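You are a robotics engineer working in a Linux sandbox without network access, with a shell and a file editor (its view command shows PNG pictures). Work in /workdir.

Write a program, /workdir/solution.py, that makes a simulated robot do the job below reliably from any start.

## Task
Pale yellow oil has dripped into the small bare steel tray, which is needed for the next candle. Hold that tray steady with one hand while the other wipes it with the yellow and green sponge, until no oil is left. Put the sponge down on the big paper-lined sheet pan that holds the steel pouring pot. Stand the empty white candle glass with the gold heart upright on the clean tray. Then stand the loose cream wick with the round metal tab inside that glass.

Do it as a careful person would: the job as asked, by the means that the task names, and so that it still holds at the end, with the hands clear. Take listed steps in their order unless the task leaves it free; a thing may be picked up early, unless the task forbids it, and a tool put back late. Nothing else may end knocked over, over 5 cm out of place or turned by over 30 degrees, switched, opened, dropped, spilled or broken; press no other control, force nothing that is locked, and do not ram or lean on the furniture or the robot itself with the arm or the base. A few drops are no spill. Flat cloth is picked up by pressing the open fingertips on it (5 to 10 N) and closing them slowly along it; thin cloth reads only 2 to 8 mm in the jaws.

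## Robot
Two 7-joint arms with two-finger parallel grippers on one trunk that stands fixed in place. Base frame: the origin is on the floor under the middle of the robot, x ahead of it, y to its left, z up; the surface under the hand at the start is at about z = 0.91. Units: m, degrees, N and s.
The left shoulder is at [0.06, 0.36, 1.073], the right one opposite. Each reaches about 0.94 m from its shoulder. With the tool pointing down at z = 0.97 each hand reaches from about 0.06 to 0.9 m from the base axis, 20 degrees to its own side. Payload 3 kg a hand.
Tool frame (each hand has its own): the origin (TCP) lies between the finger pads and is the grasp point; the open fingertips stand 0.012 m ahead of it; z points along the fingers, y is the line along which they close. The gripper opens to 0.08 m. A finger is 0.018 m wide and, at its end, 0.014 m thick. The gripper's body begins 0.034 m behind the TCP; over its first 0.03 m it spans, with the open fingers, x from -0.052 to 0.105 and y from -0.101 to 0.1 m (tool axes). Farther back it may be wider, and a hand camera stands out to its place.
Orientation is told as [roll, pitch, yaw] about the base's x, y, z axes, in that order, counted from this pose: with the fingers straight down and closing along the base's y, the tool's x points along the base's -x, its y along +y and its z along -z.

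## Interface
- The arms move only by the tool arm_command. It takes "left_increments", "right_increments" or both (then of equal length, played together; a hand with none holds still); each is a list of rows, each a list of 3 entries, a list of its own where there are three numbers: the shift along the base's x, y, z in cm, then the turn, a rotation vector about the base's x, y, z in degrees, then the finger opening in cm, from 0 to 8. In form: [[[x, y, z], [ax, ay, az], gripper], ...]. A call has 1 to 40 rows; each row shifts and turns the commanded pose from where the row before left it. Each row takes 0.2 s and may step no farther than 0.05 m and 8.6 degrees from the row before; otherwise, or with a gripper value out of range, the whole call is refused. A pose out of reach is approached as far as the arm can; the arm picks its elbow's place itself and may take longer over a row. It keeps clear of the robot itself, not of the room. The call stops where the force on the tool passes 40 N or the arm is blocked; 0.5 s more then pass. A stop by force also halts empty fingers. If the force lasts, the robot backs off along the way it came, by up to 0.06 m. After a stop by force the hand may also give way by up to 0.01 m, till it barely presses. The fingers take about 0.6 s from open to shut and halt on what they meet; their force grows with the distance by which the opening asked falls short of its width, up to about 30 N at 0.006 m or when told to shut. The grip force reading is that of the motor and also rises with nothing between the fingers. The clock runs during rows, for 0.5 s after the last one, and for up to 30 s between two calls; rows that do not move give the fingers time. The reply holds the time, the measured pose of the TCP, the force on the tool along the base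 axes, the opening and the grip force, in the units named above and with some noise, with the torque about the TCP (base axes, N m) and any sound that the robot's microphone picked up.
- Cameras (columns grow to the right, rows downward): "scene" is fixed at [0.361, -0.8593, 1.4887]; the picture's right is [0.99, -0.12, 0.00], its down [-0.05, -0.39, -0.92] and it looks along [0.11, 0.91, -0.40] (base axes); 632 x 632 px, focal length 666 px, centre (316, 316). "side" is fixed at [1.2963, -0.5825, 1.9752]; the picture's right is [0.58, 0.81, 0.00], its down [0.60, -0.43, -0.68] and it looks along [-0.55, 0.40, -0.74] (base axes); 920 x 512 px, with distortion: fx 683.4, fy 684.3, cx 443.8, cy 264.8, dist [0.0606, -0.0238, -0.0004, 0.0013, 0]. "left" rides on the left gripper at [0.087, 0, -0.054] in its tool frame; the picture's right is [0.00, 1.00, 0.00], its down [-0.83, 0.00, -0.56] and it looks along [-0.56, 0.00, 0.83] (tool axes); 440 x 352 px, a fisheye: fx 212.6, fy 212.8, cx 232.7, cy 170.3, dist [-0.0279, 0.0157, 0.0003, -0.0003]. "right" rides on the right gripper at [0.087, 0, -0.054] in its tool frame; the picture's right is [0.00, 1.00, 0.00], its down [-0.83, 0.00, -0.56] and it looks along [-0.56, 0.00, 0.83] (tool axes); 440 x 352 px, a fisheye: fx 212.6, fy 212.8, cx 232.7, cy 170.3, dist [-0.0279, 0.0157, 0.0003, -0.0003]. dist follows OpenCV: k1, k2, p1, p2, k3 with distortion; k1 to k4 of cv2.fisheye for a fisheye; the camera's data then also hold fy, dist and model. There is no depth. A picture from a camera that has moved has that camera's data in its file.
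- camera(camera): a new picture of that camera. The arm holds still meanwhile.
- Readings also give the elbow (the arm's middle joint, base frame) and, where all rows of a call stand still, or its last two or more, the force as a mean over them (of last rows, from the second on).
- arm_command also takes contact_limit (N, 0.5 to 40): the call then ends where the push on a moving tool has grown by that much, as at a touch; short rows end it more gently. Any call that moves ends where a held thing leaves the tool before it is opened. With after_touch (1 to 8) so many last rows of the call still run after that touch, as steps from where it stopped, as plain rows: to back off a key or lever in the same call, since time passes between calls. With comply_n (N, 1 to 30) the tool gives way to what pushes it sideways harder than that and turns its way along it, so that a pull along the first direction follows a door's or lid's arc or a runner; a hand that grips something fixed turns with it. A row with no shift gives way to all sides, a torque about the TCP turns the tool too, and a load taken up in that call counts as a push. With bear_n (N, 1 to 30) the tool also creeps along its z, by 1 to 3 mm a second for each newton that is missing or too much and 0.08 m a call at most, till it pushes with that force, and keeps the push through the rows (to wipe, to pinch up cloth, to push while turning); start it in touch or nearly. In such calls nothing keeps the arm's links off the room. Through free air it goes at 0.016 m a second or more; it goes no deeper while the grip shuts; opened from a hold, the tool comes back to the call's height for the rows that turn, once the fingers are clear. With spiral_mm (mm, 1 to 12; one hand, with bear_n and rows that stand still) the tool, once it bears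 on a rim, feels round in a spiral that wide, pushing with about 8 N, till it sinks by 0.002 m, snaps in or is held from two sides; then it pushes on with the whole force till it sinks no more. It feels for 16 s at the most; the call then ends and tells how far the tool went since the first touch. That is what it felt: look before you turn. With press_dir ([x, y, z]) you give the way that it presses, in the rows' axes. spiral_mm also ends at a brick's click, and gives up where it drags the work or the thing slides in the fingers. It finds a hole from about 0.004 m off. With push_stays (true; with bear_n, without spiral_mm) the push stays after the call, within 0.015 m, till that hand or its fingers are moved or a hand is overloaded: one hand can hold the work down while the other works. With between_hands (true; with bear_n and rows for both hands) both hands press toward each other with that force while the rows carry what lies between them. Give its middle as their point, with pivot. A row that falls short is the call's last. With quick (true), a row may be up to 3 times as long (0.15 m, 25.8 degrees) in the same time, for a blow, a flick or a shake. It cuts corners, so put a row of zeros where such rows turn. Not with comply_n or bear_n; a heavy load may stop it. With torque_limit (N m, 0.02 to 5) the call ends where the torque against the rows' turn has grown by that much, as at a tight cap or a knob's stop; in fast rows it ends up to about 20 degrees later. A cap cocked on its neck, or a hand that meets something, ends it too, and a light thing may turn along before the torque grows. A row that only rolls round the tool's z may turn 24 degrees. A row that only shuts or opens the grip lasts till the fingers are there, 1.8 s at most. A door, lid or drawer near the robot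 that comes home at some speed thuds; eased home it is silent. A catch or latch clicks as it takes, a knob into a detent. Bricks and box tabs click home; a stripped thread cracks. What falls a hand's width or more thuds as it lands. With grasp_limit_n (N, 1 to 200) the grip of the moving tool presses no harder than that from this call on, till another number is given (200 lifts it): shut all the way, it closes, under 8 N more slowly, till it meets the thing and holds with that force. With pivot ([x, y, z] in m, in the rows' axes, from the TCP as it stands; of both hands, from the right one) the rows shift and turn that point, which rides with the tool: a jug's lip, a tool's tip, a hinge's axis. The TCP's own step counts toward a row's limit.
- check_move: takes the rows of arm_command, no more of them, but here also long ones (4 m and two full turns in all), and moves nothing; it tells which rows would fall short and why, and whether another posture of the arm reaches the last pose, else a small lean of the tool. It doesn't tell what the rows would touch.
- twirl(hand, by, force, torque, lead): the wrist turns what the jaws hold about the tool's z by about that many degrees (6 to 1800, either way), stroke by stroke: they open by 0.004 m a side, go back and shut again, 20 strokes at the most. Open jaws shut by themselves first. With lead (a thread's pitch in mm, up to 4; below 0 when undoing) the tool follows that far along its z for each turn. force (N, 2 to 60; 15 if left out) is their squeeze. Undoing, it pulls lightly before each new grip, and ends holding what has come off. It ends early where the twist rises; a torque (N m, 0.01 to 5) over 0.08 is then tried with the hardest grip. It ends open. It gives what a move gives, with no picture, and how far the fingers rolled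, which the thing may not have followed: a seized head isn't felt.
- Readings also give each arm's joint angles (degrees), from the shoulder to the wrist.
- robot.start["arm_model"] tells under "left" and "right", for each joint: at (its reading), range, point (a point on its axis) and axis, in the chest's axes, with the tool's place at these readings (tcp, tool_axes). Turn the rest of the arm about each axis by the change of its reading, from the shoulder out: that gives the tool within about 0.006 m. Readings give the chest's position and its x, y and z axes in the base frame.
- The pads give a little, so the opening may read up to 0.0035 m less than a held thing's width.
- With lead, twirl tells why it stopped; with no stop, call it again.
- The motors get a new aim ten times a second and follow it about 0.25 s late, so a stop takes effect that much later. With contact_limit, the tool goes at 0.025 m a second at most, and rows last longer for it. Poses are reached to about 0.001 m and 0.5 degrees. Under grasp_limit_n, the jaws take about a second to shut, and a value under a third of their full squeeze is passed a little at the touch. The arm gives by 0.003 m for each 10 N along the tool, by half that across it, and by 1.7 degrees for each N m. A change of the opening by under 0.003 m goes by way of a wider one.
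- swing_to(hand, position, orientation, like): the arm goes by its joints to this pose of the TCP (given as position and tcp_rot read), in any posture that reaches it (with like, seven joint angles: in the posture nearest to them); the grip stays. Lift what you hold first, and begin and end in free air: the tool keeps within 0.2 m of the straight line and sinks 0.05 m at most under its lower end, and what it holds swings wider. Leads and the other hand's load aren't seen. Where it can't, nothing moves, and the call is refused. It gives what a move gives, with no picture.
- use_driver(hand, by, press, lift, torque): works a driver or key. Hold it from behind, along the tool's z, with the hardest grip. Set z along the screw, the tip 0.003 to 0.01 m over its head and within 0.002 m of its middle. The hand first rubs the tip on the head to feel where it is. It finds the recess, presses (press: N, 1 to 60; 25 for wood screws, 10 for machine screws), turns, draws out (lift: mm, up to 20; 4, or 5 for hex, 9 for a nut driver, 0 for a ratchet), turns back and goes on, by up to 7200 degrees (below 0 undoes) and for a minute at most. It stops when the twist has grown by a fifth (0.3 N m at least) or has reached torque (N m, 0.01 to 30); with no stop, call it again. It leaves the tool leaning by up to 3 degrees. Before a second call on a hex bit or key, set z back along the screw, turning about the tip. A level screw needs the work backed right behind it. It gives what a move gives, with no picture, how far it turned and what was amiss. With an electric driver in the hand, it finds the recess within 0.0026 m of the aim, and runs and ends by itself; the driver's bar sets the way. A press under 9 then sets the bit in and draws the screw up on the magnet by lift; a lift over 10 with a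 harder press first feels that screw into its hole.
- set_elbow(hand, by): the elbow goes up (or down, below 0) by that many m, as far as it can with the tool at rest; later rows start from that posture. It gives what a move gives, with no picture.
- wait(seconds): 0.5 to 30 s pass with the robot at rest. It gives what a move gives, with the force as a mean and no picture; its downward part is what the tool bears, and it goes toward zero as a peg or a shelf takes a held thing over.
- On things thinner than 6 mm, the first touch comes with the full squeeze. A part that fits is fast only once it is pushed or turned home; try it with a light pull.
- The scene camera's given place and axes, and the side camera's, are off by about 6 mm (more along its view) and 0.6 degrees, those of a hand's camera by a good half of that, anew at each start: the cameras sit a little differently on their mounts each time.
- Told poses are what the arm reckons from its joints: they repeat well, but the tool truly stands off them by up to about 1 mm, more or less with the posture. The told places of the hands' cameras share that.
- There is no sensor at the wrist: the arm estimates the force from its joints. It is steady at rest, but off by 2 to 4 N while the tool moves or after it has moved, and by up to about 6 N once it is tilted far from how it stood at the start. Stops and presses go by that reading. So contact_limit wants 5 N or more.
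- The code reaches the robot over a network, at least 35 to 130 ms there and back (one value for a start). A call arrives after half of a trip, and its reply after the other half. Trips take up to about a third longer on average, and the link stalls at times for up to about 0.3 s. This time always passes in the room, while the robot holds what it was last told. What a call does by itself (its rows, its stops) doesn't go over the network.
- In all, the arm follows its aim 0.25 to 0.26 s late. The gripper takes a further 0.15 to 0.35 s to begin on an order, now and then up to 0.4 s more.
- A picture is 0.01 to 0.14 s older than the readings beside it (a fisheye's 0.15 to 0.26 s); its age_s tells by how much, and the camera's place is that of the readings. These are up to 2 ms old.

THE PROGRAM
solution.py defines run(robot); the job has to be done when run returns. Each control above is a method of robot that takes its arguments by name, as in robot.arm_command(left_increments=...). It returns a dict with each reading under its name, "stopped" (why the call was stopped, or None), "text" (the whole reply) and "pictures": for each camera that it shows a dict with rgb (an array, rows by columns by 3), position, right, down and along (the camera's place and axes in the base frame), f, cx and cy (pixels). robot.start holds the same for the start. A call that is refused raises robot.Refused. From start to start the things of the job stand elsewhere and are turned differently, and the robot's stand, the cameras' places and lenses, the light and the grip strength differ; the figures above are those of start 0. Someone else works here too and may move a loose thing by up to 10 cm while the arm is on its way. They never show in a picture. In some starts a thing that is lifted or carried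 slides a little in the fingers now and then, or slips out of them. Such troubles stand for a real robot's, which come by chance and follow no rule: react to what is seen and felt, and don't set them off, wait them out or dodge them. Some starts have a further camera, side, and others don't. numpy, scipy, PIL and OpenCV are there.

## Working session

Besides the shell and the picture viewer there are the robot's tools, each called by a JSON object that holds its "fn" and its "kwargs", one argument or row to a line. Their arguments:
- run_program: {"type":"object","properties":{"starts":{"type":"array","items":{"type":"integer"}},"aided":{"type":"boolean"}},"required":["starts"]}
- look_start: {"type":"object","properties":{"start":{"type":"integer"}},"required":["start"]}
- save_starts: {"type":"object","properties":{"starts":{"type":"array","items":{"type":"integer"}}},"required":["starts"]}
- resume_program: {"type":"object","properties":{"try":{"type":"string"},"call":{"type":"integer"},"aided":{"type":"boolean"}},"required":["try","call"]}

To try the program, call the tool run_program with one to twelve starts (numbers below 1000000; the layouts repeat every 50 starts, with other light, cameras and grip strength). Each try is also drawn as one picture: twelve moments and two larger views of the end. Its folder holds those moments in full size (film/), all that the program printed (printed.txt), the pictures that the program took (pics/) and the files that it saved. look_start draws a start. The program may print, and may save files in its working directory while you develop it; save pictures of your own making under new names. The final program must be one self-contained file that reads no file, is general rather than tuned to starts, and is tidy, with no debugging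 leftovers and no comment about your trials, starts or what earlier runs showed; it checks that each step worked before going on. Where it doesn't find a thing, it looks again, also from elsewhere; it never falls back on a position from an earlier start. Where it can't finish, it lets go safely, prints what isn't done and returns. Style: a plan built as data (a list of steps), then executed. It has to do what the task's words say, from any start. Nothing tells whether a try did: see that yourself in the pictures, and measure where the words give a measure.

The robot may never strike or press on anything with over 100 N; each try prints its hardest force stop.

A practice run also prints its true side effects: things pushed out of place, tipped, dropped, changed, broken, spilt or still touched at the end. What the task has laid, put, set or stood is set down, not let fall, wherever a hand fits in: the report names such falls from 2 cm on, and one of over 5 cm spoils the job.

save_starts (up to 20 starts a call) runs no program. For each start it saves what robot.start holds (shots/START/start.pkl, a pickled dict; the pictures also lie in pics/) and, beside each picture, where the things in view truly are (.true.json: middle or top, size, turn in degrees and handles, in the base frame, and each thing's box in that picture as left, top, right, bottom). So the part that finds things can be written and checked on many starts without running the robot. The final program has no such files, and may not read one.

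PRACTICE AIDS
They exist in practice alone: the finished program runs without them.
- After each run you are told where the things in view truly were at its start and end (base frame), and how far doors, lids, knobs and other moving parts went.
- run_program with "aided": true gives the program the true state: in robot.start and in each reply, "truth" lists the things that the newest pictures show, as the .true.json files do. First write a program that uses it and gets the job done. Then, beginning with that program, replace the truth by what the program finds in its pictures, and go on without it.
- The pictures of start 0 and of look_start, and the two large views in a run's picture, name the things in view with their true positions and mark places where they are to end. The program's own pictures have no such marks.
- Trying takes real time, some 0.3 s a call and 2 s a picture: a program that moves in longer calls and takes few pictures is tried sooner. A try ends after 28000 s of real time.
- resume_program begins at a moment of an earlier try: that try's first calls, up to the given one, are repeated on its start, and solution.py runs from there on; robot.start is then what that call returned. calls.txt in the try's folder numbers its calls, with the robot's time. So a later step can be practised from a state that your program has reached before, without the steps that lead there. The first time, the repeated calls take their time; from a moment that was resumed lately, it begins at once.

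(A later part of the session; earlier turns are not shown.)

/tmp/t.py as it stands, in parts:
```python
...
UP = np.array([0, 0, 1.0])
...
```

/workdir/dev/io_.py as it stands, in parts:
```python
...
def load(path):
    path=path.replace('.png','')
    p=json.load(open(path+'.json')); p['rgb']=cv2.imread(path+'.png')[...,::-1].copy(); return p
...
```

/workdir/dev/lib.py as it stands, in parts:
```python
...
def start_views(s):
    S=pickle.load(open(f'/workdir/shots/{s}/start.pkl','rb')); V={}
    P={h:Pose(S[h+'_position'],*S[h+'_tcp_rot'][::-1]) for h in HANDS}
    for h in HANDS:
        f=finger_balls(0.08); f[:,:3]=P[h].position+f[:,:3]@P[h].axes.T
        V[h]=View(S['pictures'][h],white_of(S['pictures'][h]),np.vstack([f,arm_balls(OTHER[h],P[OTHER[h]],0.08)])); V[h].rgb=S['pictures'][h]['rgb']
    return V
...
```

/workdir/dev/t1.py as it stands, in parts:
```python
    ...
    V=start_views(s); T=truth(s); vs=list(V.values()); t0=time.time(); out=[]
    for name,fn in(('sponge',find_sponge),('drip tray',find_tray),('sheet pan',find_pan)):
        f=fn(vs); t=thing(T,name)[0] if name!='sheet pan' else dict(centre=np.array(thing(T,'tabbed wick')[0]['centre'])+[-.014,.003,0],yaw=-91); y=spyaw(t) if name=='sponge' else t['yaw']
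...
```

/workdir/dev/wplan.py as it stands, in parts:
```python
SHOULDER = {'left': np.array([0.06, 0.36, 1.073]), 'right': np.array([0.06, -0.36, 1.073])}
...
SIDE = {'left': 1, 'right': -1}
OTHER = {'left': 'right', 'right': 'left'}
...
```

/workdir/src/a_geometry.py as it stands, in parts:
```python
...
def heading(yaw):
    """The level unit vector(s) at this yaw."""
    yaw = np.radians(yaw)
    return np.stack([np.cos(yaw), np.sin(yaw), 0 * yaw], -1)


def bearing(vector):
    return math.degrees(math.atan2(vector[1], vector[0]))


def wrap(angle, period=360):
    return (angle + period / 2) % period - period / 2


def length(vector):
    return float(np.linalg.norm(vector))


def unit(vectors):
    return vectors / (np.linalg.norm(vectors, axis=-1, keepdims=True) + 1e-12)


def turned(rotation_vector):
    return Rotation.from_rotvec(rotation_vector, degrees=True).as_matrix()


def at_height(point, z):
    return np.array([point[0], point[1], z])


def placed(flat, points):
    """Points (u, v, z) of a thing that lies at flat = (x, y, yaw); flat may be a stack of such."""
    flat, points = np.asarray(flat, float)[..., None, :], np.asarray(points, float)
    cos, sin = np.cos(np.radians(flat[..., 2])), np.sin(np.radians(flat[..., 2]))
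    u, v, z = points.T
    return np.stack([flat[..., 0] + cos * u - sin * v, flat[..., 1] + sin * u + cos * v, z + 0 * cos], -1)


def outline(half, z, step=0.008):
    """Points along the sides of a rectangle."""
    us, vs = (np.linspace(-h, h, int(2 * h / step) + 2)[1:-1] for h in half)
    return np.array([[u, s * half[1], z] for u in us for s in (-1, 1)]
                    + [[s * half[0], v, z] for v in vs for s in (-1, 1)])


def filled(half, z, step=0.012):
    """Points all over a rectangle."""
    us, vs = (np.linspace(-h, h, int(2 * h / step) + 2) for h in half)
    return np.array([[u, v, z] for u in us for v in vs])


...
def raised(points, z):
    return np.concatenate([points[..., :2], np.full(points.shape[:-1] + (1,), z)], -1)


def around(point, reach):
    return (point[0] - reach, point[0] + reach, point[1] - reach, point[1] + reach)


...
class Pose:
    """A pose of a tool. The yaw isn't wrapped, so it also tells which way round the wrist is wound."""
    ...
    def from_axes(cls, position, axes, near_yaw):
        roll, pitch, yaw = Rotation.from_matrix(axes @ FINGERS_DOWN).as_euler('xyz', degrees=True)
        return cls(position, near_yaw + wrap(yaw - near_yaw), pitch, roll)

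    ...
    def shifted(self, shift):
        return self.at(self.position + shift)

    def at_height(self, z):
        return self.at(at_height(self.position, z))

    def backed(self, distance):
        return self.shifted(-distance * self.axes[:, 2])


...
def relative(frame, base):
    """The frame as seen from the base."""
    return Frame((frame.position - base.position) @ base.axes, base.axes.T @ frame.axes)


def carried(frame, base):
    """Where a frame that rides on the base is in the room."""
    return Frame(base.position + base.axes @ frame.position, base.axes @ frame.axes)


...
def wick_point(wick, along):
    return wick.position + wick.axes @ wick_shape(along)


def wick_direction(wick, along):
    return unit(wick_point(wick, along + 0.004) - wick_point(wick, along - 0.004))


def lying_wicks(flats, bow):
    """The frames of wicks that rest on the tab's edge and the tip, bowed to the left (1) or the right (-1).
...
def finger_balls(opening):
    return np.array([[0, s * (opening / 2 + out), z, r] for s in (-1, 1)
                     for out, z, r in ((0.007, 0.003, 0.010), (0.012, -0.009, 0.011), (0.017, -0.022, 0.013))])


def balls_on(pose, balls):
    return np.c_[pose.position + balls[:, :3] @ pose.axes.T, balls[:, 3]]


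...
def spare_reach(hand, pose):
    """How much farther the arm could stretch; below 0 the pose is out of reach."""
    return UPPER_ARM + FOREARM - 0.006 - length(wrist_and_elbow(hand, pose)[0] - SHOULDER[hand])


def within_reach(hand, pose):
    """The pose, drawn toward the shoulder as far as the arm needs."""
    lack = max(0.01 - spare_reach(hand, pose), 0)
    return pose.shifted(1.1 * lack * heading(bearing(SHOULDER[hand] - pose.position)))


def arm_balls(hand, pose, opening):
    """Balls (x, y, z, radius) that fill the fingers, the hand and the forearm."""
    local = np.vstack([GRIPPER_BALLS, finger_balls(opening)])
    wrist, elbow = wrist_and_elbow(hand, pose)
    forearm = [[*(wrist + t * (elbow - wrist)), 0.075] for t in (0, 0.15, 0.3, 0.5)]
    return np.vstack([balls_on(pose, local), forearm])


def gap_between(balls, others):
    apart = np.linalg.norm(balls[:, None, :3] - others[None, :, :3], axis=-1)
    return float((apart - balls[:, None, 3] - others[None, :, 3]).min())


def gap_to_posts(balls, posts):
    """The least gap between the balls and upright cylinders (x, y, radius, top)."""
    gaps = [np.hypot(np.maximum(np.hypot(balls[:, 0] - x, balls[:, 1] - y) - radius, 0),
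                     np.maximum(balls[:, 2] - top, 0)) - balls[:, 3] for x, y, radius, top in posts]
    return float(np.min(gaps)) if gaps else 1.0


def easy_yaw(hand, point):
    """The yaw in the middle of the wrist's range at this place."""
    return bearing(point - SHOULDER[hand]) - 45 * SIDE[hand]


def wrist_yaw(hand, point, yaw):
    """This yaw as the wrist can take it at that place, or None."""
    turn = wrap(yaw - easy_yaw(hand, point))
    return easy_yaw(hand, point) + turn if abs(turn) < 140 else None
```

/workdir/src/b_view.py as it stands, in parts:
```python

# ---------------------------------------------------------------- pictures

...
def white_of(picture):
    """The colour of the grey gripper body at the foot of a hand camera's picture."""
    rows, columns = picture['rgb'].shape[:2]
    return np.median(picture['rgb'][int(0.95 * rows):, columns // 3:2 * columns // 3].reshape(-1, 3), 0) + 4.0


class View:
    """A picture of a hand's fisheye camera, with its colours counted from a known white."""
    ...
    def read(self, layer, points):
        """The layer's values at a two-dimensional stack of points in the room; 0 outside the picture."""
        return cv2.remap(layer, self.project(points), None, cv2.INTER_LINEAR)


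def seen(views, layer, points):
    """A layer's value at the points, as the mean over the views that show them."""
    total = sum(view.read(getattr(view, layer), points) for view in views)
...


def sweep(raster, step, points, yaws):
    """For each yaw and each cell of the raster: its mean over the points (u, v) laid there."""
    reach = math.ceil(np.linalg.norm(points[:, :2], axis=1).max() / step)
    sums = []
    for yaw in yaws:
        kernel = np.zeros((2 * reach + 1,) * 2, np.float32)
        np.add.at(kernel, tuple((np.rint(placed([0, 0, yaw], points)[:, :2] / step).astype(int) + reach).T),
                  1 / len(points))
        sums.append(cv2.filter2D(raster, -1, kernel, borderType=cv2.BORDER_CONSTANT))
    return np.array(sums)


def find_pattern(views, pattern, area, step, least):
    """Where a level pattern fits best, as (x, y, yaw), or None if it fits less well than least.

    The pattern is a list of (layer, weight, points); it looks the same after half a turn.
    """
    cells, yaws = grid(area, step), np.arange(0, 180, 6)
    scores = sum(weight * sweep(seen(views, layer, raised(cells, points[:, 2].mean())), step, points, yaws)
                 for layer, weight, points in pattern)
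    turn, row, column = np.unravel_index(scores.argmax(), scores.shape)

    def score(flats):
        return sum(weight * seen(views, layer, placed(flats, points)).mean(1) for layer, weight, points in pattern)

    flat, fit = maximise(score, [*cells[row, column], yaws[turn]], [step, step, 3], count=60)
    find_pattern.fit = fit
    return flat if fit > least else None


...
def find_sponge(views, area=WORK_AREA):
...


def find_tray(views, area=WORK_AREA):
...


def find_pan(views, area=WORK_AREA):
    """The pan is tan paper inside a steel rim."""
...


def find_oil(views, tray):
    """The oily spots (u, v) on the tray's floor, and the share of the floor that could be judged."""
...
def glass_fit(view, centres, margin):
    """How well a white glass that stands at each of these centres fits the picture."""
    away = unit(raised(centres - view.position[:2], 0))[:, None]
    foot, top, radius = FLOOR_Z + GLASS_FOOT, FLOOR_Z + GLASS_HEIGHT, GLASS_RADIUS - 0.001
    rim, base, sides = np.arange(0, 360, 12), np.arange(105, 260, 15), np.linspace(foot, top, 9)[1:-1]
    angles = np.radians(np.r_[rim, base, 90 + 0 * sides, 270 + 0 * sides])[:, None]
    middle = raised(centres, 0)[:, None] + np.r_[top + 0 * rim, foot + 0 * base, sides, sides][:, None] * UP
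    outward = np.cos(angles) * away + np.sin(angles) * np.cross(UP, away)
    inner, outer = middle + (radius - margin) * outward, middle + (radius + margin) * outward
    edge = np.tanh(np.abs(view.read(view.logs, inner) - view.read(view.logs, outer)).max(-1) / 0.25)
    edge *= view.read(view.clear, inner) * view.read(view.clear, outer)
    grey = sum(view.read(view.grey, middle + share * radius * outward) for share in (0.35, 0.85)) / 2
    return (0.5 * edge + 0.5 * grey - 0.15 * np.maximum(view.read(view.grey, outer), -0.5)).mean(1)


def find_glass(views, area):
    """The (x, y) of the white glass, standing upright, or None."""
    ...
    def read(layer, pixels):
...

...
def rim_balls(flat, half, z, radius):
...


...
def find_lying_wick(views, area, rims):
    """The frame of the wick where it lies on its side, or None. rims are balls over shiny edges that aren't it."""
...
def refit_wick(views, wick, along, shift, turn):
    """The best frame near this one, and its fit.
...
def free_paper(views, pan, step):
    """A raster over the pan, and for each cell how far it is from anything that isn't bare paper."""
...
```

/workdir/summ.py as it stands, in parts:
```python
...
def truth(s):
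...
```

```bash
cd /workdir/src; cat > c_choices.py <<'E'


# ---------------------------------------------------------------- choosing grips and places

SPONGE_GRIP_Z, SPONGE_PITCH, SPONGE_SQUEEZED = 0.937, -18, 0.04
HOLD_Z, HOLD_PITCH, HOLD_OPENING = 0.927, -18, 0.04
GLASS_GRIP_Z, GLASS_PITCH = 0.985, -22
WICK_GRIP_Z, WICK_PITCH = 0.927, -12
WICK_LOW_GRIP, WICK_TIP_GRIP = 0.042, 0.135     # how far from the tab the wick is pinched

Wipe = namedtuple('Wipe', 'gap hand yaw low high hold')


def choose_wipe(tray, oil, hand=None):
    """Which hand wipes, between which (u, v) the sponge's middle goes, and where the other hand presses.

    The hands face each other along the tray, with the holding one at the end that is free of oil.
    The given hand keeps the sponge if there is room for it.
    """
    end = 1 if oil[:, 0].mean() > 0 else -1
    room = TRAY_FLOOR_HALF - SPONGE_HALF - [0.003, 0.005]
    middle = (oil.min(0) + oil.max(0)) / 2
    low, high = (np.clip(middle + sign * np.array([0.014, 0.03]), -room, room) for sign in (-1, 1))
    low[0], high[0] = np.sort(end * np.maximum(end * np.array([low[0], high[0]]), 0.01))
    centre, options = at_height(tray, FLOOR_Z), []
    for wiper in HANDS:
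        yaws = [wrist_yaw(wiper, centre, tray[2] + turn) for turn in (0, 180)]
        for yaw in (yaw for yaw in yaws if yaw is not None):
            corners = placed(tray, [[u, v, SPONGE_GRIP_Z] for u in (low[0], high[0]) for v in (low[1], high[1])])
            swept = np.vstack([arm_balls(wiper, Pose(corner, yaw, SPONGE_PITCH), 0.045) for corner in corners])
            for turn in (-30, -15, 0, 15, 30, 150, 165, 180, 195, 210):
                hold_yaw = wrist_yaw(OTHER[wiper], centre, tray[2] + turn)
                tips = np.abs(placed([0, 0, turn], filled([0.009, HOLD_OPENING / 2 + 0.014], 0))[:, :2]).max(0)
                u, v = TRAY_FLOOR_HALF - 0.003 - tips
                for aside in (-v, 0, v) if hold_yaw is not None else ():
                    hold = Pose(placed(tray, [[-end * u, aside, HOLD_Z]])[0], hold_yaw, HOLD_PITCH)
                    gap = gap_between(swept, arm_balls(OTHER[wiper], hold, HOLD_OPENING))
                    options.append((min(gap, 0.04) + 0.1 * gap - 0.1 * abs(aside)
                                    + (0.03 if wiper == hand else 0.008 if wiper == 'right' else 0),
                                    Wipe(gap, wiper, yaw, low, high, hold)))
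    return max(options, key=lambda option: option[0])[1]


def wipe_strokes(wipe):
    """The sponge's way as (u, v): from the oil's middle outward, then in lanes across and along the tray."""
    shares = [(0.5, 0.5), (0.2, 0.3), (0.8, 0.3), (0.8, 0.7), (0.2, 0.7),
              (0, 0), (1, 0), (1, 1), (0, 1), (0, 0), (0.5, 0), (0.5, 1), (1, 1), (1, 0),
              (0, 0.25), (1, 0.5), (0, 0.75), (0.5, 0.5)]
    return wipe.low + np.array(shares) * (wipe.high - wipe.low)


def sponge_grip(hand, sponge, next_yaw=None):
    """The pose that takes the sponge across its width with the least turning of the wrist."""
    point = at_height(sponge, SPONGE_GRIP_Z)
    easy = bearing(point - SHOULDER[hand])
    wanted = easy if next_yaw is None else (2 * easy + next_yaw) / 3
    yaws = [wrist_yaw(hand, point, sponge[2] + turn) for turn in (0, 180)]
    return Pose(point, min((yaw for yaw in yaws if yaw is not None), key=lambda yaw: abs(yaw - wanted)), SPONGE_PITCH)


def sponge_rest(hand, views, pan, wick, posts):
    """The pose that lays the sponge on bare paper in the pan, clear of the wick and the posts, or None."""
    step = 0.003
    cells, room = free_paper(views, pan, step)
    if wick is not None:
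        for point in [wick_point(wick, along) for along in np.linspace(0, WICK_LENGTH, 16)]:
            room = np.minimum(room, np.linalg.norm(cells - point[:2], axis=-1) - 0.016)
    footprint = np.vstack([filled(SPONGE_HALF, 0, step / 2), filled([0.009, 0.044], 0, step / 2)])
    far = np.linalg.norm(cells - SHOULDER[hand][:2], axis=-1)
    options = []
    for yaw in bearing(at_height(pan, 0) - SHOULDER[hand]) + np.arange(-60, 61, 6):
        clearance = cv2.erode(np.float32(room), np.uint8(stamp(footprint, yaw, step) > 0))
        merit = np.where(clearance > 0.002, np.minimum(clearance, 0.009) - 0.08 * far, -1)
        row, column = np.unravel_index(merit.argmax(), merit.shape)
        level = Pose(at_height(cells[row, column], SPONGE_GRIP_Z + 0.003), yaw, SPONGE_PITCH)
        hinge = np.cross(UP, heading(bearing(SHOULDER[hand] - level.position)))
        for lean in (0, 5, 10) if merit[row, column] > -1 else ():
            pose = Pose.from_axes(level.position, turned(lean * hinge) @ level.axes, yaw)
            if spare_reach(hand, pose) > -0.003 and gap_to_posts(arm_balls(hand, pose, 0.065), posts) > 0.01:
                options.append((merit[row, column] - 0.0004 * lean, pose))
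    return max(options, key=lambda option: option[0])[1] if options else None


def glass_grip(centre):
    """The right hand pinches the wall on its own side and leans back toward its shoulder."""
    yaw = bearing(at_height(centre, 0) - SHOULDER['right'])
    return Pose(at_height(centre, GLASS_GRIP_Z) + (GLASS_RADIUS - 0.002) * heading(yaw - 90), yaw, GLASS_PITCH)


def glass_post(centre):
    return (centre[0], centre[1], GLASS_RADIUS, FLOOR_Z + GLASS_HEIGHT)


def wick_grip(wick):
    """The right hand pinches the lying wick near the tab, which leaves the tip free for the left."""
    point = at_height(wick_point(wick, WICK_LOW_GRIP), WICK_GRIP_Z)
    easy = easy_yaw('right', point)
    return Pose(point, easy + np.clip(wrap(bearing(wick_direction(wick, WICK_LOW_GRIP)) - easy), -155, 155), WICK_PITCH)


def offering_pose(held):
    """The pose in which the right hand points the held wick's tip up and toward the left hand."""
    poses = [Pose([0.48, -0.12, 1.06], yaw, -45) for yaw in range(30, 150, 3)]
    return min(poses, key=lambda pose: abs(bearing(wick_direction(carried(held, pose), WICK_TIP_GRIP)) - 90))


def tip_grip(wick):
    """The left hand takes the tip with its fingers along the wick, closing in the plane of its bow."""
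    along, point = -wick_direction(wick, WICK_TIP_GRIP), wick_point(wick, WICK_TIP_GRIP)
    easy = easy_yaw('left', point)
    poses = [Pose.from_axes(point, np.c_[normal, np.cross(along, normal), along], easy)
             for normal in (wick.axes[:, 1], -wick.axes[:, 1])]
    return min(poses, key=lambda pose: abs(pose.angles[0] - easy))


def standing_pose(held, tab):
    """The pose in which the left hand holds the wick upright with its tab at this point."""
    yaw = bearing(tab - SHOULDER['left'])
    axes = turned((yaw - Pose.from_axes(tab, held.axes.T, 0).angles[0]) * UP) @ held.axes.T
    return Pose.from_axes(tab - axes @ held.position, axes, yaw)
E
cat > d_arms.py <<'E'


# ---------------------------------------------------------------- moving and looking

SAFE_Z = 1.08
PARK = {hand: Pose([0.38, 0.50 * SIDE[hand], 1.22], -45 * SIDE[hand]) for hand in HANDS}
SPONGE_BALLS = np.array([[x * 0.95 - 0.003, y, 0.01 + x * 0.31, 0.022]
                         for x in (-0.032, 0, 0.032) for y in (-0.015, 0.015)])


class Trouble(Exception):
    """A step didn't work. The message tells what was seen or felt."""


def steps_along(start, path, step):
    """The poses, one for each row, that lead from the start through the path."""
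    poses = [start]
    for goal in path:
        last = poses[-1]
        shift, turn = goal.position - last.position, goal.angles - last.angles
        turning = math.hypot(abs(turn[0]) + abs(turn[2]), turn[1])
        count = math.ceil(max(length(shift) / step, turning / 8.4) - 0.02)
        poses += [Pose(last.position + shift * k / count, *(last.angles + turn * k / count))
                  for k in range(1, count + 1)]
    return poses


class Arms:
    """Both arms, moved through poses in the base frame."""

    def __init__(self, robot):
        self.robot, self.readings = robot, robot.start
        self.white = {hand: white_of(robot.start['pictures'][hand]) for hand in HANDS}
        self.opening = {hand: 0.08 for hand in HANDS}
        self.load = {hand: None for hand in HANDS}

    def pose(self, hand):
        roll, pitch, yaw = self.readings[hand + '_tcp_rot']
        joints = self.readings[hand + '_joint angles']
        wound = SIDE[hand] * (joints[6] - joints[0] - joints[2])
        return Pose(self.readings[hand + '_position'], wound + wrap(yaw - wound), pitch, roll)

    def width(self, hand):
        return self.readings[hand + '_grip_width']

    def holds(self, hand, thing):
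        """Whether the jaws read as they do with this thing between them."""
        width = self.width(hand)
        if thing == 'sponge':
            return SPONGE_SQUEEZED + 0.0006 < width < 0.06
        return 0.003 < width < 0.009 if thing == 'glass' else 0.0005 < width < 0.004

    def view(self, hand, picture):
        own = finger_balls(self.width(hand))
        own = np.vstack([own, SPONGE_BALLS]) if self.load[hand] == 'sponge' else own
        other = arm_balls(OTHER[hand], self.pose(OTHER[hand]), self.width(OTHER[hand]))
        hidden = np.vstack([balls_on(self.pose(hand), own), other])
        return View(picture, self.white[hand], hidden if self.load[hand] != 'wick' else other)

    def look(self, hand):
        return self.view(hand, self.robot.camera(camera=hand)['pictures'][hand])

    def _play(self, tracks, rest, **options):
        """Plays one list of poses for each hand, then so many rows at rest. Returns why it stopped, or None."""
        count = max(len(track) for track in tracks.values()) - 1 + rest
        rows = {}
        for hand, track in tracks.items():
            track = track + [track[-1]] * (count + 1 - len(track))
            rows[hand + '_increments'] = [
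                [(100 * (b.position - a.position)).tolist(),
                 Rotation.from_matrix(b.axes @ a.axes.T).as_rotvec(degrees=True).tolist(), 100 * self.opening[hand]]
                for a, b in zip(track, track[1:])]
        for first in range(0, count, 40):
            self.readings = self.robot.arm_command(**{key: part[first:first + 40] for key, part in rows.items()},
                                                   **options)
            for hand, thing in self.load.items():
                if thing and not self.holds(hand, thing):
                    self.load[hand] = None
                    raise Trouble(f'the {thing} has left the {hand} hand')
            if self.readings['stopped']:
                return self.readings['stopped']
        return None

    def _follow(self, tracks, rest, **options):
        stopped = self._play(tracks, rest, **options)
        if stopped:
            raise Trouble(f'a move was stopped: {stopped}')
        for hand, track in tracks.items():
            if length(self.pose(hand).position - track[-1].position) > 0.02:
                raise Trouble(f'the {hand} hand fell short of its goal')

    def go(self, hand, *path, step=0.04, rest=1, **options):
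        self._follow({hand: steps_along(self.pose(hand), path, step)}, rest, **options)

    def feel(self, hand, goal, force=6):
        """Goes slowly toward the goal, and tells whether it touched something on the way."""
        return bool(self._play({hand: steps_along(self.pose(hand), [goal], 0.004)}, 0, contact_limit=force))

    def set_opening(self, hand, opening, rest=1):
        self.opening[hand] = opening
        self._play({hand: [self.pose(hand)]}, rest)

    def seize(self, hand, thing, opening=0.0):
        self.set_opening(hand, opening, 2)
        if not self.holds(hand, thing):
            raise Trouble(f'the {hand} hand closed to {self.width(hand):.4f} m, not on the {thing}')
        self.load[hand] = thing

    def release(self, hand, *openings):
        self.load[hand] = None
        for opening in openings:
            self.set_opening(hand, opening)

    def route(self, hand, goal, height=SAFE_Z):
        """A path to the goal that does its long way and its turning above the things on the table."""
        start = self.pose(hand)
        if length(goal.position[:2] - start.position[:2]) < 0.03 and length(goal.angles - start.angles) < 20:
            return [goal]
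        return [within_reach(hand, pose.at_height(height)) for pose in (start, goal) if pose.position[2] < height] + [goal]

    def travel(self, hand, goal, other_goal=None, height=SAFE_Z, step=0.04):
        """Takes the hand to the goal. The other one goes to its own goal, or out of the way, and starts first."""
        other = OTHER[hand]
        own = steps_along(self.pose(hand), self.route(hand, goal, height), step)
        first = steps_along(self.pose(other), self.route(other, other_goal or PARK[other], height), 0.04)
        balls = [[arm_balls(h, pose, self.opening[h]) for pose in track] for h, track in ((hand, own), (other, first))]

        def gap(row, other_row):
            return gap_between(balls[0][np.clip(row, 0, len(own) - 1)], balls[1][min(other_row, len(first) - 1)])

        wanted = min(0.05, gap(0, 0), gap(len(own), len(first))) - 0.005
        delay = next((delay for delay in range(0, len(first), 2)
                      if all(gap(row - delay, row) > wanted for row in range(len(own) + delay))), len(first))
        self._follow({hand: own[:1] * delay + own, other: first}, 1)

    def rise(self):
        """Lifts the empty hands straight up from whatever they are at."""
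        low = [hand for hand in HANDS if self.load[hand] is None and self.pose(hand).position[2] < 1.02]
        if low:
            self._play({hand: steps_along(self.pose(hand), [within_reach(hand, self.pose(hand).at_height(1.04))], 0.02)
                        for hand in low}, 0)
E
cat > e_steps.py <<'E'


# ---------------------------------------------------------------- what is known, and looking again

class Job:
    """The arms, and where each thing was last seen."""

    def __init__(self, robot):
        self.arms = Arms(robot)
        self.pan = self.tray = self.oil = self.sponge = self.glass = self.wick = None
        self.pan_views = []
        self.wipe = None            # the Wipe that was chosen
        self.sponge_home = None     # where the sponge was first taken from
        self.held_wick = None       # the wick's frame as seen from the hand that has it

    def sponge_hand(self):
        return next((hand for hand in HANDS if self.arms.load[hand] == 'sponge'), None)

    def find_wick(self, views, area):
        rims = [rim_balls(self.pan, PAN_HALF - 0.011, TABLE_Z + 0.017, 0.02),
                rim_balls(self.tray, TRAY_HALF - 0.004, TABLE_Z + 0.008, 0.008)]
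        return find_lying_wick(views, area, np.vstack(rims))


def lookouts(hand, near):
    """Poses to look from: over the place where the thing was last seen, then over the whole work area."""
    spots = [(0.44, 0.2 * SIDE[hand]), (0.66, 0.15 * SIDE[hand]), (0.66, -0.1 * SIDE[hand]), (0.44, -0.1 * SIDE[hand])]
    spots = spots if near is None else [near[:2]] + sorted(spots, key=lambda spot: length(near[:2] - spot))
    return [within_reach(hand, Pose([max(x - 0.02, 0.36), y, z], -turn * SIDE[hand], 5))
            for z, turn in ((1.15, 10), (1.09, 50)) for x, y in spots]


def search(job, hand, what, find, near=None):
    """Looks from one place after another until find sees the thing."""
    for pose in lookouts(hand, near):
        job.arms.travel(hand, pose)
        found = find([job.arms.look(hand)], WORK_AREA)
        if found is not None:
            return found
    raise Trouble(f"the {what} can't be seen")


def close_in(job, hand, what, find, thing, grip, hover):
    """Hovers over the grip and looks again, until the thing lies where the hand expects it. Returns where."""
    for _ in range(5):
        expected = grip(thing)
        job.arms.travel(hand, within_reach(hand, expected.shifted(hover * UP)), height=1.04)
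        thing = find([job.arms.look(hand)], around(expected.position, 0.2))
        if thing is None:
            thing = search(job, hand, what, find, expected.position)
        elif (length(grip(thing).position - expected.position) < 0.02
              and abs(wrap(grip(thing).angles[0] - expected.angles[0], 180)) < 15):
            return thing
    raise Trouble(f"the {what} doesn't stay in one place")


# ---------------------------------------------------------------- the steps

def survey(job):
    arms = job.arms
    views = [arms.view(hand, arms.robot.start['pictures'][hand]) for hand in HANDS]
    job.pan, job.tray = find_pan(views), find_tray(views)
    if job.pan is None:
        job.pan = search(job, 'right', 'sheet pan', find_pan)
    if job.tray is None:
        job.tray = search(job, 'left', 'tray', find_tray)
    over_tray = Pose([max(job.tray[0] - 0.04, 0.36), job.tray[1] + 0.06, 1.16], -15)
    over_pan = Pose([job.pan[0] - 0.07, min(job.pan[1] - 0.04, job.tray[1] - 0.24), 1.13], 10)
    arms.travel('left', over_tray, within_reach('right', over_pan))
    close = [arms.look(hand) for hand in HANDS]
    job.pan_views = close[1:]
    job.glass = find_glass(close[1:], around(job.pan, 0.24))
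    job.wick = job.find_wick(close[1:], around(job.pan, 0.26))
    job.sponge = find_sponge(close + views)
    tray = find_tray(close[:1], around(job.tray, 0.25))
    job.tray = job.tray if tray is None else tray
    job.oil = find_oil(close[:1] + views, job.tray)[0]
    if not len(job.oil):
        job.tray, job.oil = search(job, 'left', 'oil', find_oily_tray, job.tray)


def find_oily_tray(views, area):
    tray = find_tray(views, area)
    oil = () if tray is None else find_oil(views, tray)[0]
    return (tray, oil) if len(oil) else None


def pick_up_sponge(job, hand, next_yaw=None):
    arms = job.arms
    if job.sponge_hand() == OTHER[hand]:
        lay_sponge(job, OTHER[hand], sponge_grip(OTHER[hand], job.sponge_home))
    if job.sponge_hand() == hand:
        return
    if job.sponge is None:
        job.sponge = search(job, hand, 'sponge', find_sponge)
    arms.opening[hand] = 0.08
    job.sponge = close_in(job, hand, 'sponge', find_sponge, job.sponge,
                          lambda sponge: sponge_grip(hand, sponge, next_yaw), 0.1)
    job.sponge_home = job.sponge if job.sponge_home is None else job.sponge_home
    yaw = arms.pose(hand).angles[0]
    grip = Pose(at_height(job.sponge, SPONGE_GRIP_Z), yaw + wrap(job.sponge[2] - yaw, 180), SPONGE_PITCH)
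    arms.go(hand, grip.shifted(0.026 * UP), rest=0)
    if arms.feel(hand, grip, 7) and arms.pose(hand).position[2] > SPONGE_GRIP_Z + 0.006:
        raise Trouble('the fingers met something on their way round the sponge')
    arms.seize(hand, 'sponge', SPONGE_SQUEEZED)
    arms.go(hand, within_reach(hand, grip.shifted(0.05 * UP)), step=0.025, rest=0)


def lay_sponge(job, hand, rest):
    arms = job.arms
    arms.travel(hand, within_reach(hand, rest.shifted(0.025 * UP)), height=1.04)
    arms.feel(hand, rest.at_height(SPONGE_GRIP_Z - 0.002), 5)
    job.sponge = np.r_[arms.pose(hand).position[:2], rest.angles[0]]
    arms.release(hand, 0.066)
    arms.go(hand, arms.pose(hand).backed(0.03), within_reach(hand, rest.shifted(0.1 * UP)), step=0.025)


def take_sponge(job):
    job.wipe = choose_wipe(job.tray, job.oil, job.sponge_hand())
    pick_up_sponge(job, job.wipe.hand, job.wipe.yaw)


def waiting_pose(job):
    """Where the sponge waits beside the tray, far enough off not to be mirrored in it."""
    hand = job.wipe.hand
    return Pose([np.clip(job.tray[0], 0.42, 0.48), job.tray[1] + 0.29 * SIDE[hand], 1.04], job.wipe.yaw, SPONGE_PITCH)


def inspect_tray(job):
    """The holding hand looks into the tray from two heights. Tells whether the tray lay where it was expected."""
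    arms, hand, hold = job.arms, OTHER[job.wipe.hand], job.wipe.hold
    inward = 0.05 * unit(at_height(job.tray, HOLD_Z) - hold.position)
    poses = [hold.shifted(0.17 * UP + inward), hold.shifted(0.09 * UP)]
    views, known = [], job.tray
    for pose in sorted(poses, key=lambda pose: length(pose.position - arms.pose(hand).position)):
        arms.travel(hand, pose, waiting_pose(job), height=1.01)
        views.append(arms.look(hand))
    tray = find_tray(views, around(known, 0.26))
    last = find_tray(views[-1:], around(known, 0.26))
    if tray is None or last is None or length(last[:2] - tray[:2]) > 0.012:
        tray = search(job, hand, 'tray', find_tray, known) if last is None else last
        views = [arms.look(hand)]
    job.tray = np.r_[tray[:2], known[2] + wrap(tray[2] - known[2], 180)]
    oil, judged = find_oil(views, job.tray)
    if judged < 0.85:
        arms.travel(hand, hold.shifted(0.12 * UP - inward), waiting_pose(job))
        oil, judged = find_oil(views + [arms.look(hand)], job.tray)
    return oil, judged, length(job.tray[:2] - known[:2]) < 0.02 and abs(job.tray[2] - known[2]) < 10


def hold_tray(job):
    arms, hand = job.arms, OTHER[job.wipe.hand]
    arms.opening[hand] = HOLD_OPENING
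    for _ in range(3):
        oil, _, in_place = inspect_tray(job)
        job.oil = oil if len(oil) else job.oil
        job.wipe = choose_wipe(job.tray, job.oil, job.wipe.hand)
        if job.wipe.hand == hand:
            raise Trouble('as the tray lies now, the hands have to change parts')
        if in_place:
            break
    hold = job.wipe.hold
    arms.travel(hand, hold.shifted(0.018 * UP), waiting_pose(job), height=0.98)
    if not arms.feel(hand, hold.shifted(-0.007 * UP), 5) or arms.pose(hand).position[2] > HOLD_Z + 0.006:
        raise Trouble("the fingers didn't come down on the tray's floor")
    arms.go(hand, rest=6, bear_n=12, push_stays=True, press_dir=[0, 0, -1])


def wipe_tray(job):
    arms, wipe = job.arms, job.wipe
    poses = [Pose(point, wipe.yaw, SPONGE_PITCH)
             for point in placed(job.tray, raised(wipe_strokes(wipe), SPONGE_GRIP_Z))]
    outward = 0.04 * unit(at_height(poses[0].position - wipe.hold.position, 0))
    job.sponge = np.r_[poses[0].position[:2], wipe.yaw]
    arms.go(wipe.hand, poses[0].shifted(outward + 0.05 * UP), poses[0].shifted(0.02 * UP), step=0.03, rest=0)
    arms.feel(wipe.hand, poses[0].shifted(-0.003 * UP), 5)
    bear = dict(bear_n=6, press_dir=[0, 0, -1])
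    arms.go(wipe.hand, rest=5, **bear)
    for part in (poses[1:9], poses[9:]):
        z = max(arms.pose(wipe.hand).position[2], SPONGE_GRIP_Z - 0.002)
        arms.go(wipe.hand, *(pose.at_height(z) for pose in part), step=0.014, rest=0, **bear)
    arms.go(wipe.hand, poses[-1].shifted(0.03 * UP), poses[-1].shifted(outward + 0.06 * UP), step=0.03, rest=0)


def check_tray_clean(job):
    oil, judged, _ = inspect_tray(job)
    if len(oil):
        job.oil = oil
        raise Trouble('oil is still to be seen in the tray')
    if judged < 0.7:
        raise Trouble("glare hides too much of the tray's floor")


def put_sponge_on_pan(job):
    arms = job.arms
    posts = [] if job.glass is None else [glass_post(job.glass)]
    for hand in (job.sponge_hand() or 'right', 'right'):
        rest = sponge_rest(hand, job.pan_views, job.pan, job.wick, posts)
        if rest is not None:
            break
    else:
        arms.travel('right', lookouts('right', job.pan - [0.08, 0.08, 0])[0], height=1.04)
        job.pan_views = [arms.look('right')]
        raise Trouble('no bare paper is to be seen for the sponge')
    pick_up_sponge(job, hand, rest.angles[0])
    job.sponge = np.r_[rest.position[:2], rest.angles[0]]
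    arms.travel(hand, within_reach(hand, rest.shifted(0.12 * UP)), height=1.04)
    view = arms.look(hand)
    under = placed(job.sponge, filled(SPONGE_HALF - 0.004, FLOOR_Z, 0.003))[None]
    if (view.read(view.paper, under) < -0.5).mean() > 0.02:
        job.pan_views = job.pan_views + [view, view]
        raise Trouble('something lies where the sponge was to go')
    lay_sponge(job, hand, rest)


def check_sponge_on_pan(job):
    hand = min(HANDS, key=lambda hand: length(job.arms.pose(hand).position[:2] - job.sponge[:2]))
    sponge = find_sponge([job.arms.look(hand)], around(job.sponge, 0.2))
    job.sponge = search(job, 'right', 'sponge', find_sponge, job.sponge) if sponge is None else sponge
    if not lies_within(placed(job.sponge, outline(SPONGE_HALF, 0)), job.pan, PAPER_HALF + 0.012):
        raise Trouble("the sponge doesn't lie on the pan's paper")


def lies_within(points, flat, half):
    offsets = np.atleast_2d(points)[:, :2] - flat[:2]
    return all((np.abs(offsets @ heading(flat[2] + 90 * k)[:2]) <= half[k]).all() for k in (0, 1))


def take_glass(job):
    arms = job.arms
    if arms.load['right'] == 'glass':
        return
    if job.glass is None:
        job.glass = search(job, 'right', 'white glass', find_glass, job.pan)
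    arms.opening['right'] = 0.034
    job.glass = close_in(job, 'right', 'white glass', find_glass, job.glass, glass_grip, 0.09)
    grip = glass_grip(job.glass)
    arms.go('right', grip.shifted(0.036 * UP), rest=0)
    if arms.feel('right', grip) and arms.pose('right').position[2] > GLASS_GRIP_Z + 0.005:
        raise Trouble("the fingers met something on their way round the glass's wall")
    arms.seize('right', 'glass')
    arms.go('right', grip.shifted(0.042 * UP), step=0.014, rest=0)


def stand_glass_on_tray(job):
    arms = job.arms
    for _ in range(3):
        place = glass_grip(job.tray)
        job.glass = job.tray[:2]
        arms.go('right', place.shifted(0.042 * UP), step=0.022)
        tray = find_tray([arms.look('left')], around(job.tray, 0.26))
        if tray is None or length(tray[:2] - job.tray[:2]) < 0.02:
            break
        job.tray = tray
    arms.go('right', place.shifted(0.014 * UP), step=0.014, rest=0)
    if not arms.feel('right', place.shifted(-0.008 * UP)):
        raise Trouble("the glass didn't meet the tray")
    arms.release('right', 0.034)
    arms.go('right', place.shifted(0.04 * UP), place.shifted(0.11 * UP), step=0.02)


def check_glass_on_tray(job):
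    views = [job.arms.look('right')]
    glass, tray = find_glass(views, around(job.glass, 0.15)), find_tray(views, around(job.tray, 0.26))
    job.glass = search(job, 'right', 'white glass', find_glass, job.glass) if glass is None else glass
    job.tray = job.tray if tray is None else tray
    if not lies_within(job.glass, job.tray, TRAY_FLOOR_HALF - GLASS_RADIUS + 0.006):
        raise Trouble("the glass doesn't stand on the tray's floor")


def take_wick(job):
    arms = job.arms
    if 'wick' in arms.load.values():
        return
    if job.wick is None:
        job.wick = search(job, 'right', 'wick', job.find_wick, job.pan)
    arms.opening['right'] = 0.024
    job.wick = close_in(job, 'right', 'wick', job.find_wick, job.wick, wick_grip, 0.11)
    grip = wick_grip(job.wick)
    arms.go('right', grip.shifted(0.016 * UP), step=0.03)
    arms.look('right')
    if arms.feel('right', grip.shifted(-0.008 * UP), 5) and arms.pose('right').position[2] > WICK_GRIP_Z + 0.005:
        raise Trouble('the hand met something on its way down to the wick')
    floor = arms.pose('right').position[2]
    arms.go('right', grip.at_height(floor + 0.0015), rest=0)
    arms.seize('right', 'wick')
    job.held_wick = relative(job.wick, grip.shifted(0.0015 * UP))
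    arms.go('right', within_reach('right', grip.shifted(0.05 * UP)), step=0.017)
    arms.look('right')


def hand_wick_over(job):
    arms = job.arms
    if arms.load['left'] == 'wick':
        return
    offer = offering_pose(job.held_wick)
    grip = tip_grip(carried(job.held_wick, offer))
    arms.opening['left'] = 0.04
    arms.travel('right', offer, grip.backed(0.1).shifted(0.04 * UP), height=1.04, step=0.03)
    arms.look('right')
    wick = carried(job.held_wick, arms.pose('right'))
    grip = tip_grip(wick)
    arms.go('left', grip.backed(0.05), step=0.025)
    arms.look('left')
    arms.go('left', grip, step=0.0125)
    arms.look('left')
    arms.seize('left', 'wick')
    job.held_wick = relative(wick, grip)
    arms.release('right', 0.03)
    arms.go('right', arms.pose('right').backed(0.05), step=0.017, rest=0)


def stand_wick_in_glass(job):
    arms = job.arms
    rim, floor = FLOOR_Z + GLASS_HEIGHT, FLOOR_Z + GLASS_FOOT + 0.001
    beside = at_height(job.glass, rim + 0.02) - [0, 0.13, 0]
    arms.travel('left', standing_pose(job.held_wick, beside), step=0.025)
    view = arms.look('left')
    wick, fit = refit_wick([view], carried(job.held_wick, arms.pose('left')), WICK_TIP_GRIP,
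                           [0.002, 0.003, 0.003], [3, 3, 5])
    if fit > 0.4:
        job.held_wick = relative(wick, arms.pose('left'))
    for _ in range(3):
        arms.go('left', standing_pose(job.held_wick, at_height(job.glass, rim + 0.02)), step=0.025)
        glass = find_glass([arms.look('left')], around(job.glass, 0.15))
        if glass is None:
            raise Trouble("the glass can't be seen under the wick")
        job.glass, moved = glass, length(glass - job.glass)
        if moved < 0.01:
            break
    pose = standing_pose(job.held_wick, at_height(job.glass, floor))
    arms.go('left', pose.shifted(0.07 * UP), pose.shifted(0.012 * UP), step=0.018)
    arms.look('left')
    if arms.feel('left', pose.shifted(-0.005 * UP), 5):
        arms.go('left', arms.pose('left').shifted(0.001 * UP), rest=0)
    job.wick = carried(job.held_wick, arms.pose('left'))
    arms.release('left', 0.005, 0.012, 0.045)
    arms.go('left', arms.pose('left').backed(0.05), step=0.015)


def check_wick_in_glass(job):
    wick, fit = refit_wick([job.arms.look('left')], job.wick, 0, [0.003, 0.003, 0.002], [3, 3, 8])
    if fit < 0.35 or wick.axes[2, 2] < math.cos(math.radians(12)):
        raise Trouble("the wick isn't seen standing in the glass")


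def clear_hands(job):
    job.arms.travel('left', PARK['left'], height=1.13)


# ---------------------------------------------------------------- the plan

Stage = namedtuple('Stage', 'aim steps tries')

PLAN = [
    Stage('find the things', [survey], 2),
    Stage('wipe the oil out of the tray', [take_sponge, hold_tray, wipe_tray, check_tray_clean], 2),
    Stage('put the sponge down on the sheet pan', [put_sponge_on_pan, check_sponge_on_pan], 3),
    Stage('stand the glass on the tray', [take_glass, stand_glass_on_tray, check_glass_on_tray], 2),
    Stage('stand the wick in the glass', [take_wick, hand_wick_over, stand_wick_in_glass, check_wick_in_glass], 1),
    Stage('take the hands away', [clear_hands], 1),
]


def carry_out(job, stage):
    """Runs the stage's steps in order, from the first again after any trouble. Tells whether they all worked."""
    for _ in range(stage.tries):
        try:
            for step in stage.steps:
                step(job)
            return True
        except (Trouble, job.arms.robot.Refused) as trouble:
            print(f'{stage.aim}: {trouble}')
            job.arms.rise()
    return False


def run(robot):
    job = Job(robot)
    for number, stage in enumerate(PLAN):
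        if not carry_out(job, stage):
            print('Not done:', '; '.join(later.aim for later in PLAN[number:]))
            return
    print('Done.')
E
cd /workdir; python - <<'E'
p='src/b_view.py'; s=open(p).read()
i=s.index('def sweep'); j=s.index('def find_pattern')
s=s[:i]+'''def stamp(points, yaw, step):
    """A square raster, with the points (u, v) turned by the yaw about its middle; its cells add up to 1."""
    reach = math.ceil(np.linalg.norm(points[:, :2], axis=1).max() / step)
    raster = np.zeros((2 * reach + 1,) * 2, np.float32)
    np.add.at(raster, tuple((np.rint(placed([0, 0, yaw], points)[:, :2] / step).astype(int) + reach).T), 1)
    return raster / len(points)


def sweep(raster, step, points, yaws):
    """For each yaw and each cell of the raster: its mean over the points (u, v) laid there."""
    return np.array([cv2.filter2D(raster, -1, stamp(points, yaw, step), borderType=cv2.BORDER_CONSTANT)
                     for yaw in yaws])


'''+s[j:]
open(p,'w').write(s)
p='src/d_arms.py'; s=open(p).read()
s=s.replace('''        return [within_reach(hand, pose.at_height(height)) for pose in (start, goal) if pose.position[2] < height] + [goal]
''','''        lifted = [pose.at_height(height) for pose in (start, goal) if pose.position[2] < height - 0.005]
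        return [within_reach(hand, pose) for pose in lifted] + [goal]
''')
open(p,'w').write(s)
E
cat > dev/t7.py <<'E'
from lib import *
for s in range(30):
    V=start_views(s); T=truth(s); t=thing(T,'drip tray')[0]; tray=np.array([*t['centre'][:2],t['yaw']]); oil=np.array([[.01,-.018],[.05,.014]])
    t0=time.time(); w=choose_wipe(tray,oil); t1=time.time()-t0
    w2=choose_wipe(tray,oil,OTHER[w.hand])
    o=np.array(thing(T,'tabbed wick')[0]['centre'][:2])-[.749,-.077]
    pan=find_pan(list(V.values())); wick=Frame(*(p[0] for p in lying_wicks(np.array([[*(o+[.7485,-.075]),-1]]),-1)))
    t0=time.time(); r=sponge_rest(w.hand,[V['right']],pan,wick,[glass_post(o+[.716,-.009])])
    print(s,tray,w.hand,'gap %.3f yaw %d hold'%(w.gap,w.yaw),w.hold.angles[0].round(),w.low.round(3),w.high.round(3),'%.2f'%t1,'alt',w2.hand,'%.3f'%w2.gap,'| rest',o.round(2),None if r is None else ((r.position[:2]-o).round(3),r.angles.round()),'%.2f'%(time.time()-t0))
E
python dev/t7.py
```

```text
0 [0.406 0.135 9.   ] right gap 0.018 yaw 189 hold 9.0 [ 0.016 -0.024] [0.04  0.024] 0.04 alt left 0.013 | rest [0. 0.] (array([ 0.649, -0.139]), array([ -1., -18.,  -0.])) 0.09
1 [  0.52   0.13 -90.  ] right gap 0.019 yaw 90 hold -90.0 [ 0.016 -0.024] [0.04  0.024] 0.01 alt right 0.019 | rest [0.1 0. ] (array([ 0.653, -0.138]), array([  2., -18.,  -0.])) 0.07
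2 [ 4.2e-01  8.0e-02 -9.0e+01] right gap 0.019 yaw 90 hold -90.0 [ 0.016 -0.024] [0.04  0.024] 0.01 alt right 0.019 | rest [ 0.   -0.05] (array([ 0.648, -0.147]), array([  1., -18.,  -0.])) 0.08
3 [4.52e-01 1.25e-01 1.79e+02] left gap 0.015 yaw 0 hold 179.0 [ 0.016 -0.024] [0.04  0.024] 0.04 alt left 0.015 | rest [0.05 0.  ] (array([ 0.647, -0.136]), array([ -1., -18.,  -0.])) 0.08
4 [ 4.15e-01  1.18e-01 -1.22e+02] right gap 0.019 yaw 58 hold -122.0 [ 0.016 -0.024] [0.04  0.024] 0.03 alt right 0.019 | rest [0. 0.] (array([ 0.651, -0.139]), array([ -7., -18.,   0.])) 0.08
5 [  0.47   0.13 -90.  ] right gap 0.019 yaw 90 hold -90.0 [ 0.016 -0.024] [0.04  0.024] 0.01 alt right 0.019 | rest [0.05 0.  ] (array([ 0.646, -0.141]), array([ -3., -18.,   0.])) 0.08
6 [4.23e-01 9.50e-02 1.57e+02] left gap 0.019 yaw -22 hold 157.0 [ 0.016 -0.024] [0.04  0.024] 0.03 alt left 0.019 | rest [ 0.   -0.05] (array([ 0.648, -0.135]), array([  1., -18.,  -0.])) 0.08
7 [   0.472    0.196 -173.   ] left gap 0.013 yaw 7 hold 187.0 [ 0.016 -0.024] [0.04  0.024] 0.04 alt left 0.013 | rest [0.05 0.05] (array([ 0.648, -0.136]), array([  2., -18.,  -0.])) 0.08
8 [ 4.62e-01  7.80e-02 -1.08e+02] right gap 0.019 yaw 72 hold -108.0 [ 0.016 -0.024] [0.04  0.024] 0.01 alt right 0.019 | rest [ 0.05 -0.05] (array([ 0.648, -0.136]), array([  0., -18.,  -0.])) 0.09
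9 [ 0.538  0.128 -5.   ] right gap 0.019 yaw 175 hold -5.0 [ 0.016 -0.024] [0.04  0.024] 0.03 alt right 0.019 | rest [0.1 0. ] (array([ 0.648, -0.139]), array([-10., -18.,   0.])) 0.08
10 [  0.47   0.13 -90.  ] right gap 0.019 yaw 90 hold -90.0 [ 0.016 -0.024] [0.04  0.024] 0.01 alt right 0.019 | rest [0.05 0.  ] (array([ 0.648, -0.142]), array([ -3., -18.,   0.])) 0.08
11 [  0.52   0.18 -90.  ] right gap 0.019 yaw 90 hold -90.0 [ 0.016 -0.024] [0.04  0.024] 0.01 alt right 0.019 | rest [0.1  0.05] (array([ 0.645, -0.133]), array([ -0., -18.,  -0.])) 0.08
12 [  0.47   0.18 -90.  ] right gap 0.019 yaw 90 hold -90.0 [ 0.016 -0.024] [0.04  0.024] 0.01 alt right 0.019 | rest [0.05 0.05] (array([ 0.651, -0.139]), array([  1., -18.,  -0.])) 0.08
13 [  0.52   0.13 -90.  ] right gap 0.019 yaw 90 hold -90.0 [ 0.016 -0.024] [0.04  0.024] 0.01 alt right 0.019 | rest [0.1 0. ] (array([ 0.651, -0.144]), array([  2., -18.,   0.])) 0.08
14 [ 4.7e-01  8.0e-02 -9.0e+01] right gap 0.019 yaw 90 hold -90.0 [ 0.016 -0.024] [0.04  0.024] 0.01 alt right 0.019 | rest [ 0.05 -0.05] (array([ 0.648, -0.143]), array([  0., -18.,  -0.])) 0.08
15 [  0.486   0.172 126.   ] left gap 0.019 yaw -53 hold 126.0 [ 0.016 -0.024] [0.04  0.024] 0.01 alt left 0.019 | rest [0.05 0.05] (array([ 0.651, -0.144]), array([ -4., -18.,   0.])) 0.08
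16 [ 0.429  0.136 62.   ] left gap 0.019 yaw -117 hold 62.0 [ 0.016 -0.024] [0.04  0.024] 0.02 alt left 0.019 | rest [0. 0.] (array([ 0.651, -0.14 ]), array([ -3., -18.,   0.])) 0.08
17 [  0.476   0.137 -97.   ] right gap 0.019 yaw 83 hold -97.0 [ 0.016 -0.024] [0.04  0.024] 0.01 alt right 0.019 | rest [0.05 0.  ] (array([ 0.642, -0.145]), array([ -2., -18.,   0.])) 0.08
18 [  0.42   0.13 -90.  ] right gap 0.019 yaw 90 hold -90.0 [ 0.016 -0.024] [0.04  0.024] 0.01 alt right 0.019 | rest [0. 0.] (array([ 0.651, -0.138]), array([ -1., -18.,   0.])) 0.08
19 [4.83e-01 1.22e-01 1.74e+02] left gap 0.019 yaw -6 hold 174.0 [ 0.016 -0.024] [0.04  0.024] 0.03 alt left 0.019 | rest [0.05 0.  ] (array([ 0.648, -0.135]), array([ -1., -18.,  -0.])) 0.08
20 [  0.412   0.148 -31.   ] right gap 0.019 yaw 149 hold -31.0 [ 0.016 -0.024] [0.04  0.024] 0.03 alt right 0.019 | rest [0. 0.] (array([ 0.649, -0.139]), array([ -1., -18.,   0.])) 0.08
21 [  0.47   0.18 -90.  ] right gap 0.019 yaw 90 hold -90.0 [ 0.016 -0.024] [0.04  0.024] 0.01 alt right 0.019 | rest [0.05 0.05] (array([ 0.648, -0.141]), array([  1., -18.,   0.])) 0.08
22 [  0.42   0.18 -90.  ] right gap 0.019 yaw 90 hold -90.0 [ 0.016 -0.024] [0.04  0.024] 0.01 alt right 0.019 | rest [0.   0.05] (array([ 0.652, -0.141]), array([ -3., -18.,   0.])) 0.08
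23 [  0.489   0.079 -64.   ] right gap 0.019 yaw 116 hold -64.0 [ 0.016 -0.024] [0.04  0.024] 0.01 alt right 0.019 | rest [ 0.05 -0.05] (array([ 0.648, -0.137]), array([  0., -18.,   0.])) 0.08
24 [ 5.17e-01  1.49e-01 -1.73e+02] left gap 0.004 yaw 7 hold 172.0 [ 0.016 -0.024] [0.04  0.024] 0.04 alt left 0.004 | rest [0.1 0. ] (array([ 0.651, -0.137]), array([  1., -18.,   0.])) 0.07
25 [  0.47   0.13 -90.  ] right gap 0.019 yaw 90 hold -90.0 [ 0.016 -0.024] [0.04  0.024] 0.01 alt right 0.019 | rest [0.05 0.  ] (array([ 0.647, -0.147]), array([ -3., -18.,   0.])) 0.09
26 [4.1e-01 9.5e-02 1.5e+02] left gap 0.019 yaw -30 hold 150.0 [ 0.016 -0.024] [0.04  0.024] 0.03 alt left 0.019 | rest [ 0.   -0.05] (array([ 0.644, -0.134]), array([  0., -18.,  -0.])) 0.09
27 [ 0.433  0.14  14.   ] right gap 0.013 yaw 194 hold 14.0 [ 0.016 -0.024] [0.04  0.024] 0.04 alt left 0.015 | rest [0. 0.] (array([ 0.646, -0.137]), array([ -1., -18.,   0.])) 0.08
28 [4.54e-01 1.20e-01 1.26e+02] left gap 0.019 yaw -54 hold 126.0 [ 0.016 -0.024] [0.04  0.024] 0.01 alt left 0.019 | rest [0.05 0.  ] (array([ 0.649, -0.139]), array([ -1., -18.,   0.])) 0.08
29 [  0.42   0.18 -90.  ] right gap 0.019 yaw 90 hold -90.0 [ 0.016 -0.024] [0.04  0.024] 0.01 alt right 0.019 | rest [0.   0.05] (array([ 0.649, -0.139]), array([  2., -18.,   0.])) 0.08
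```

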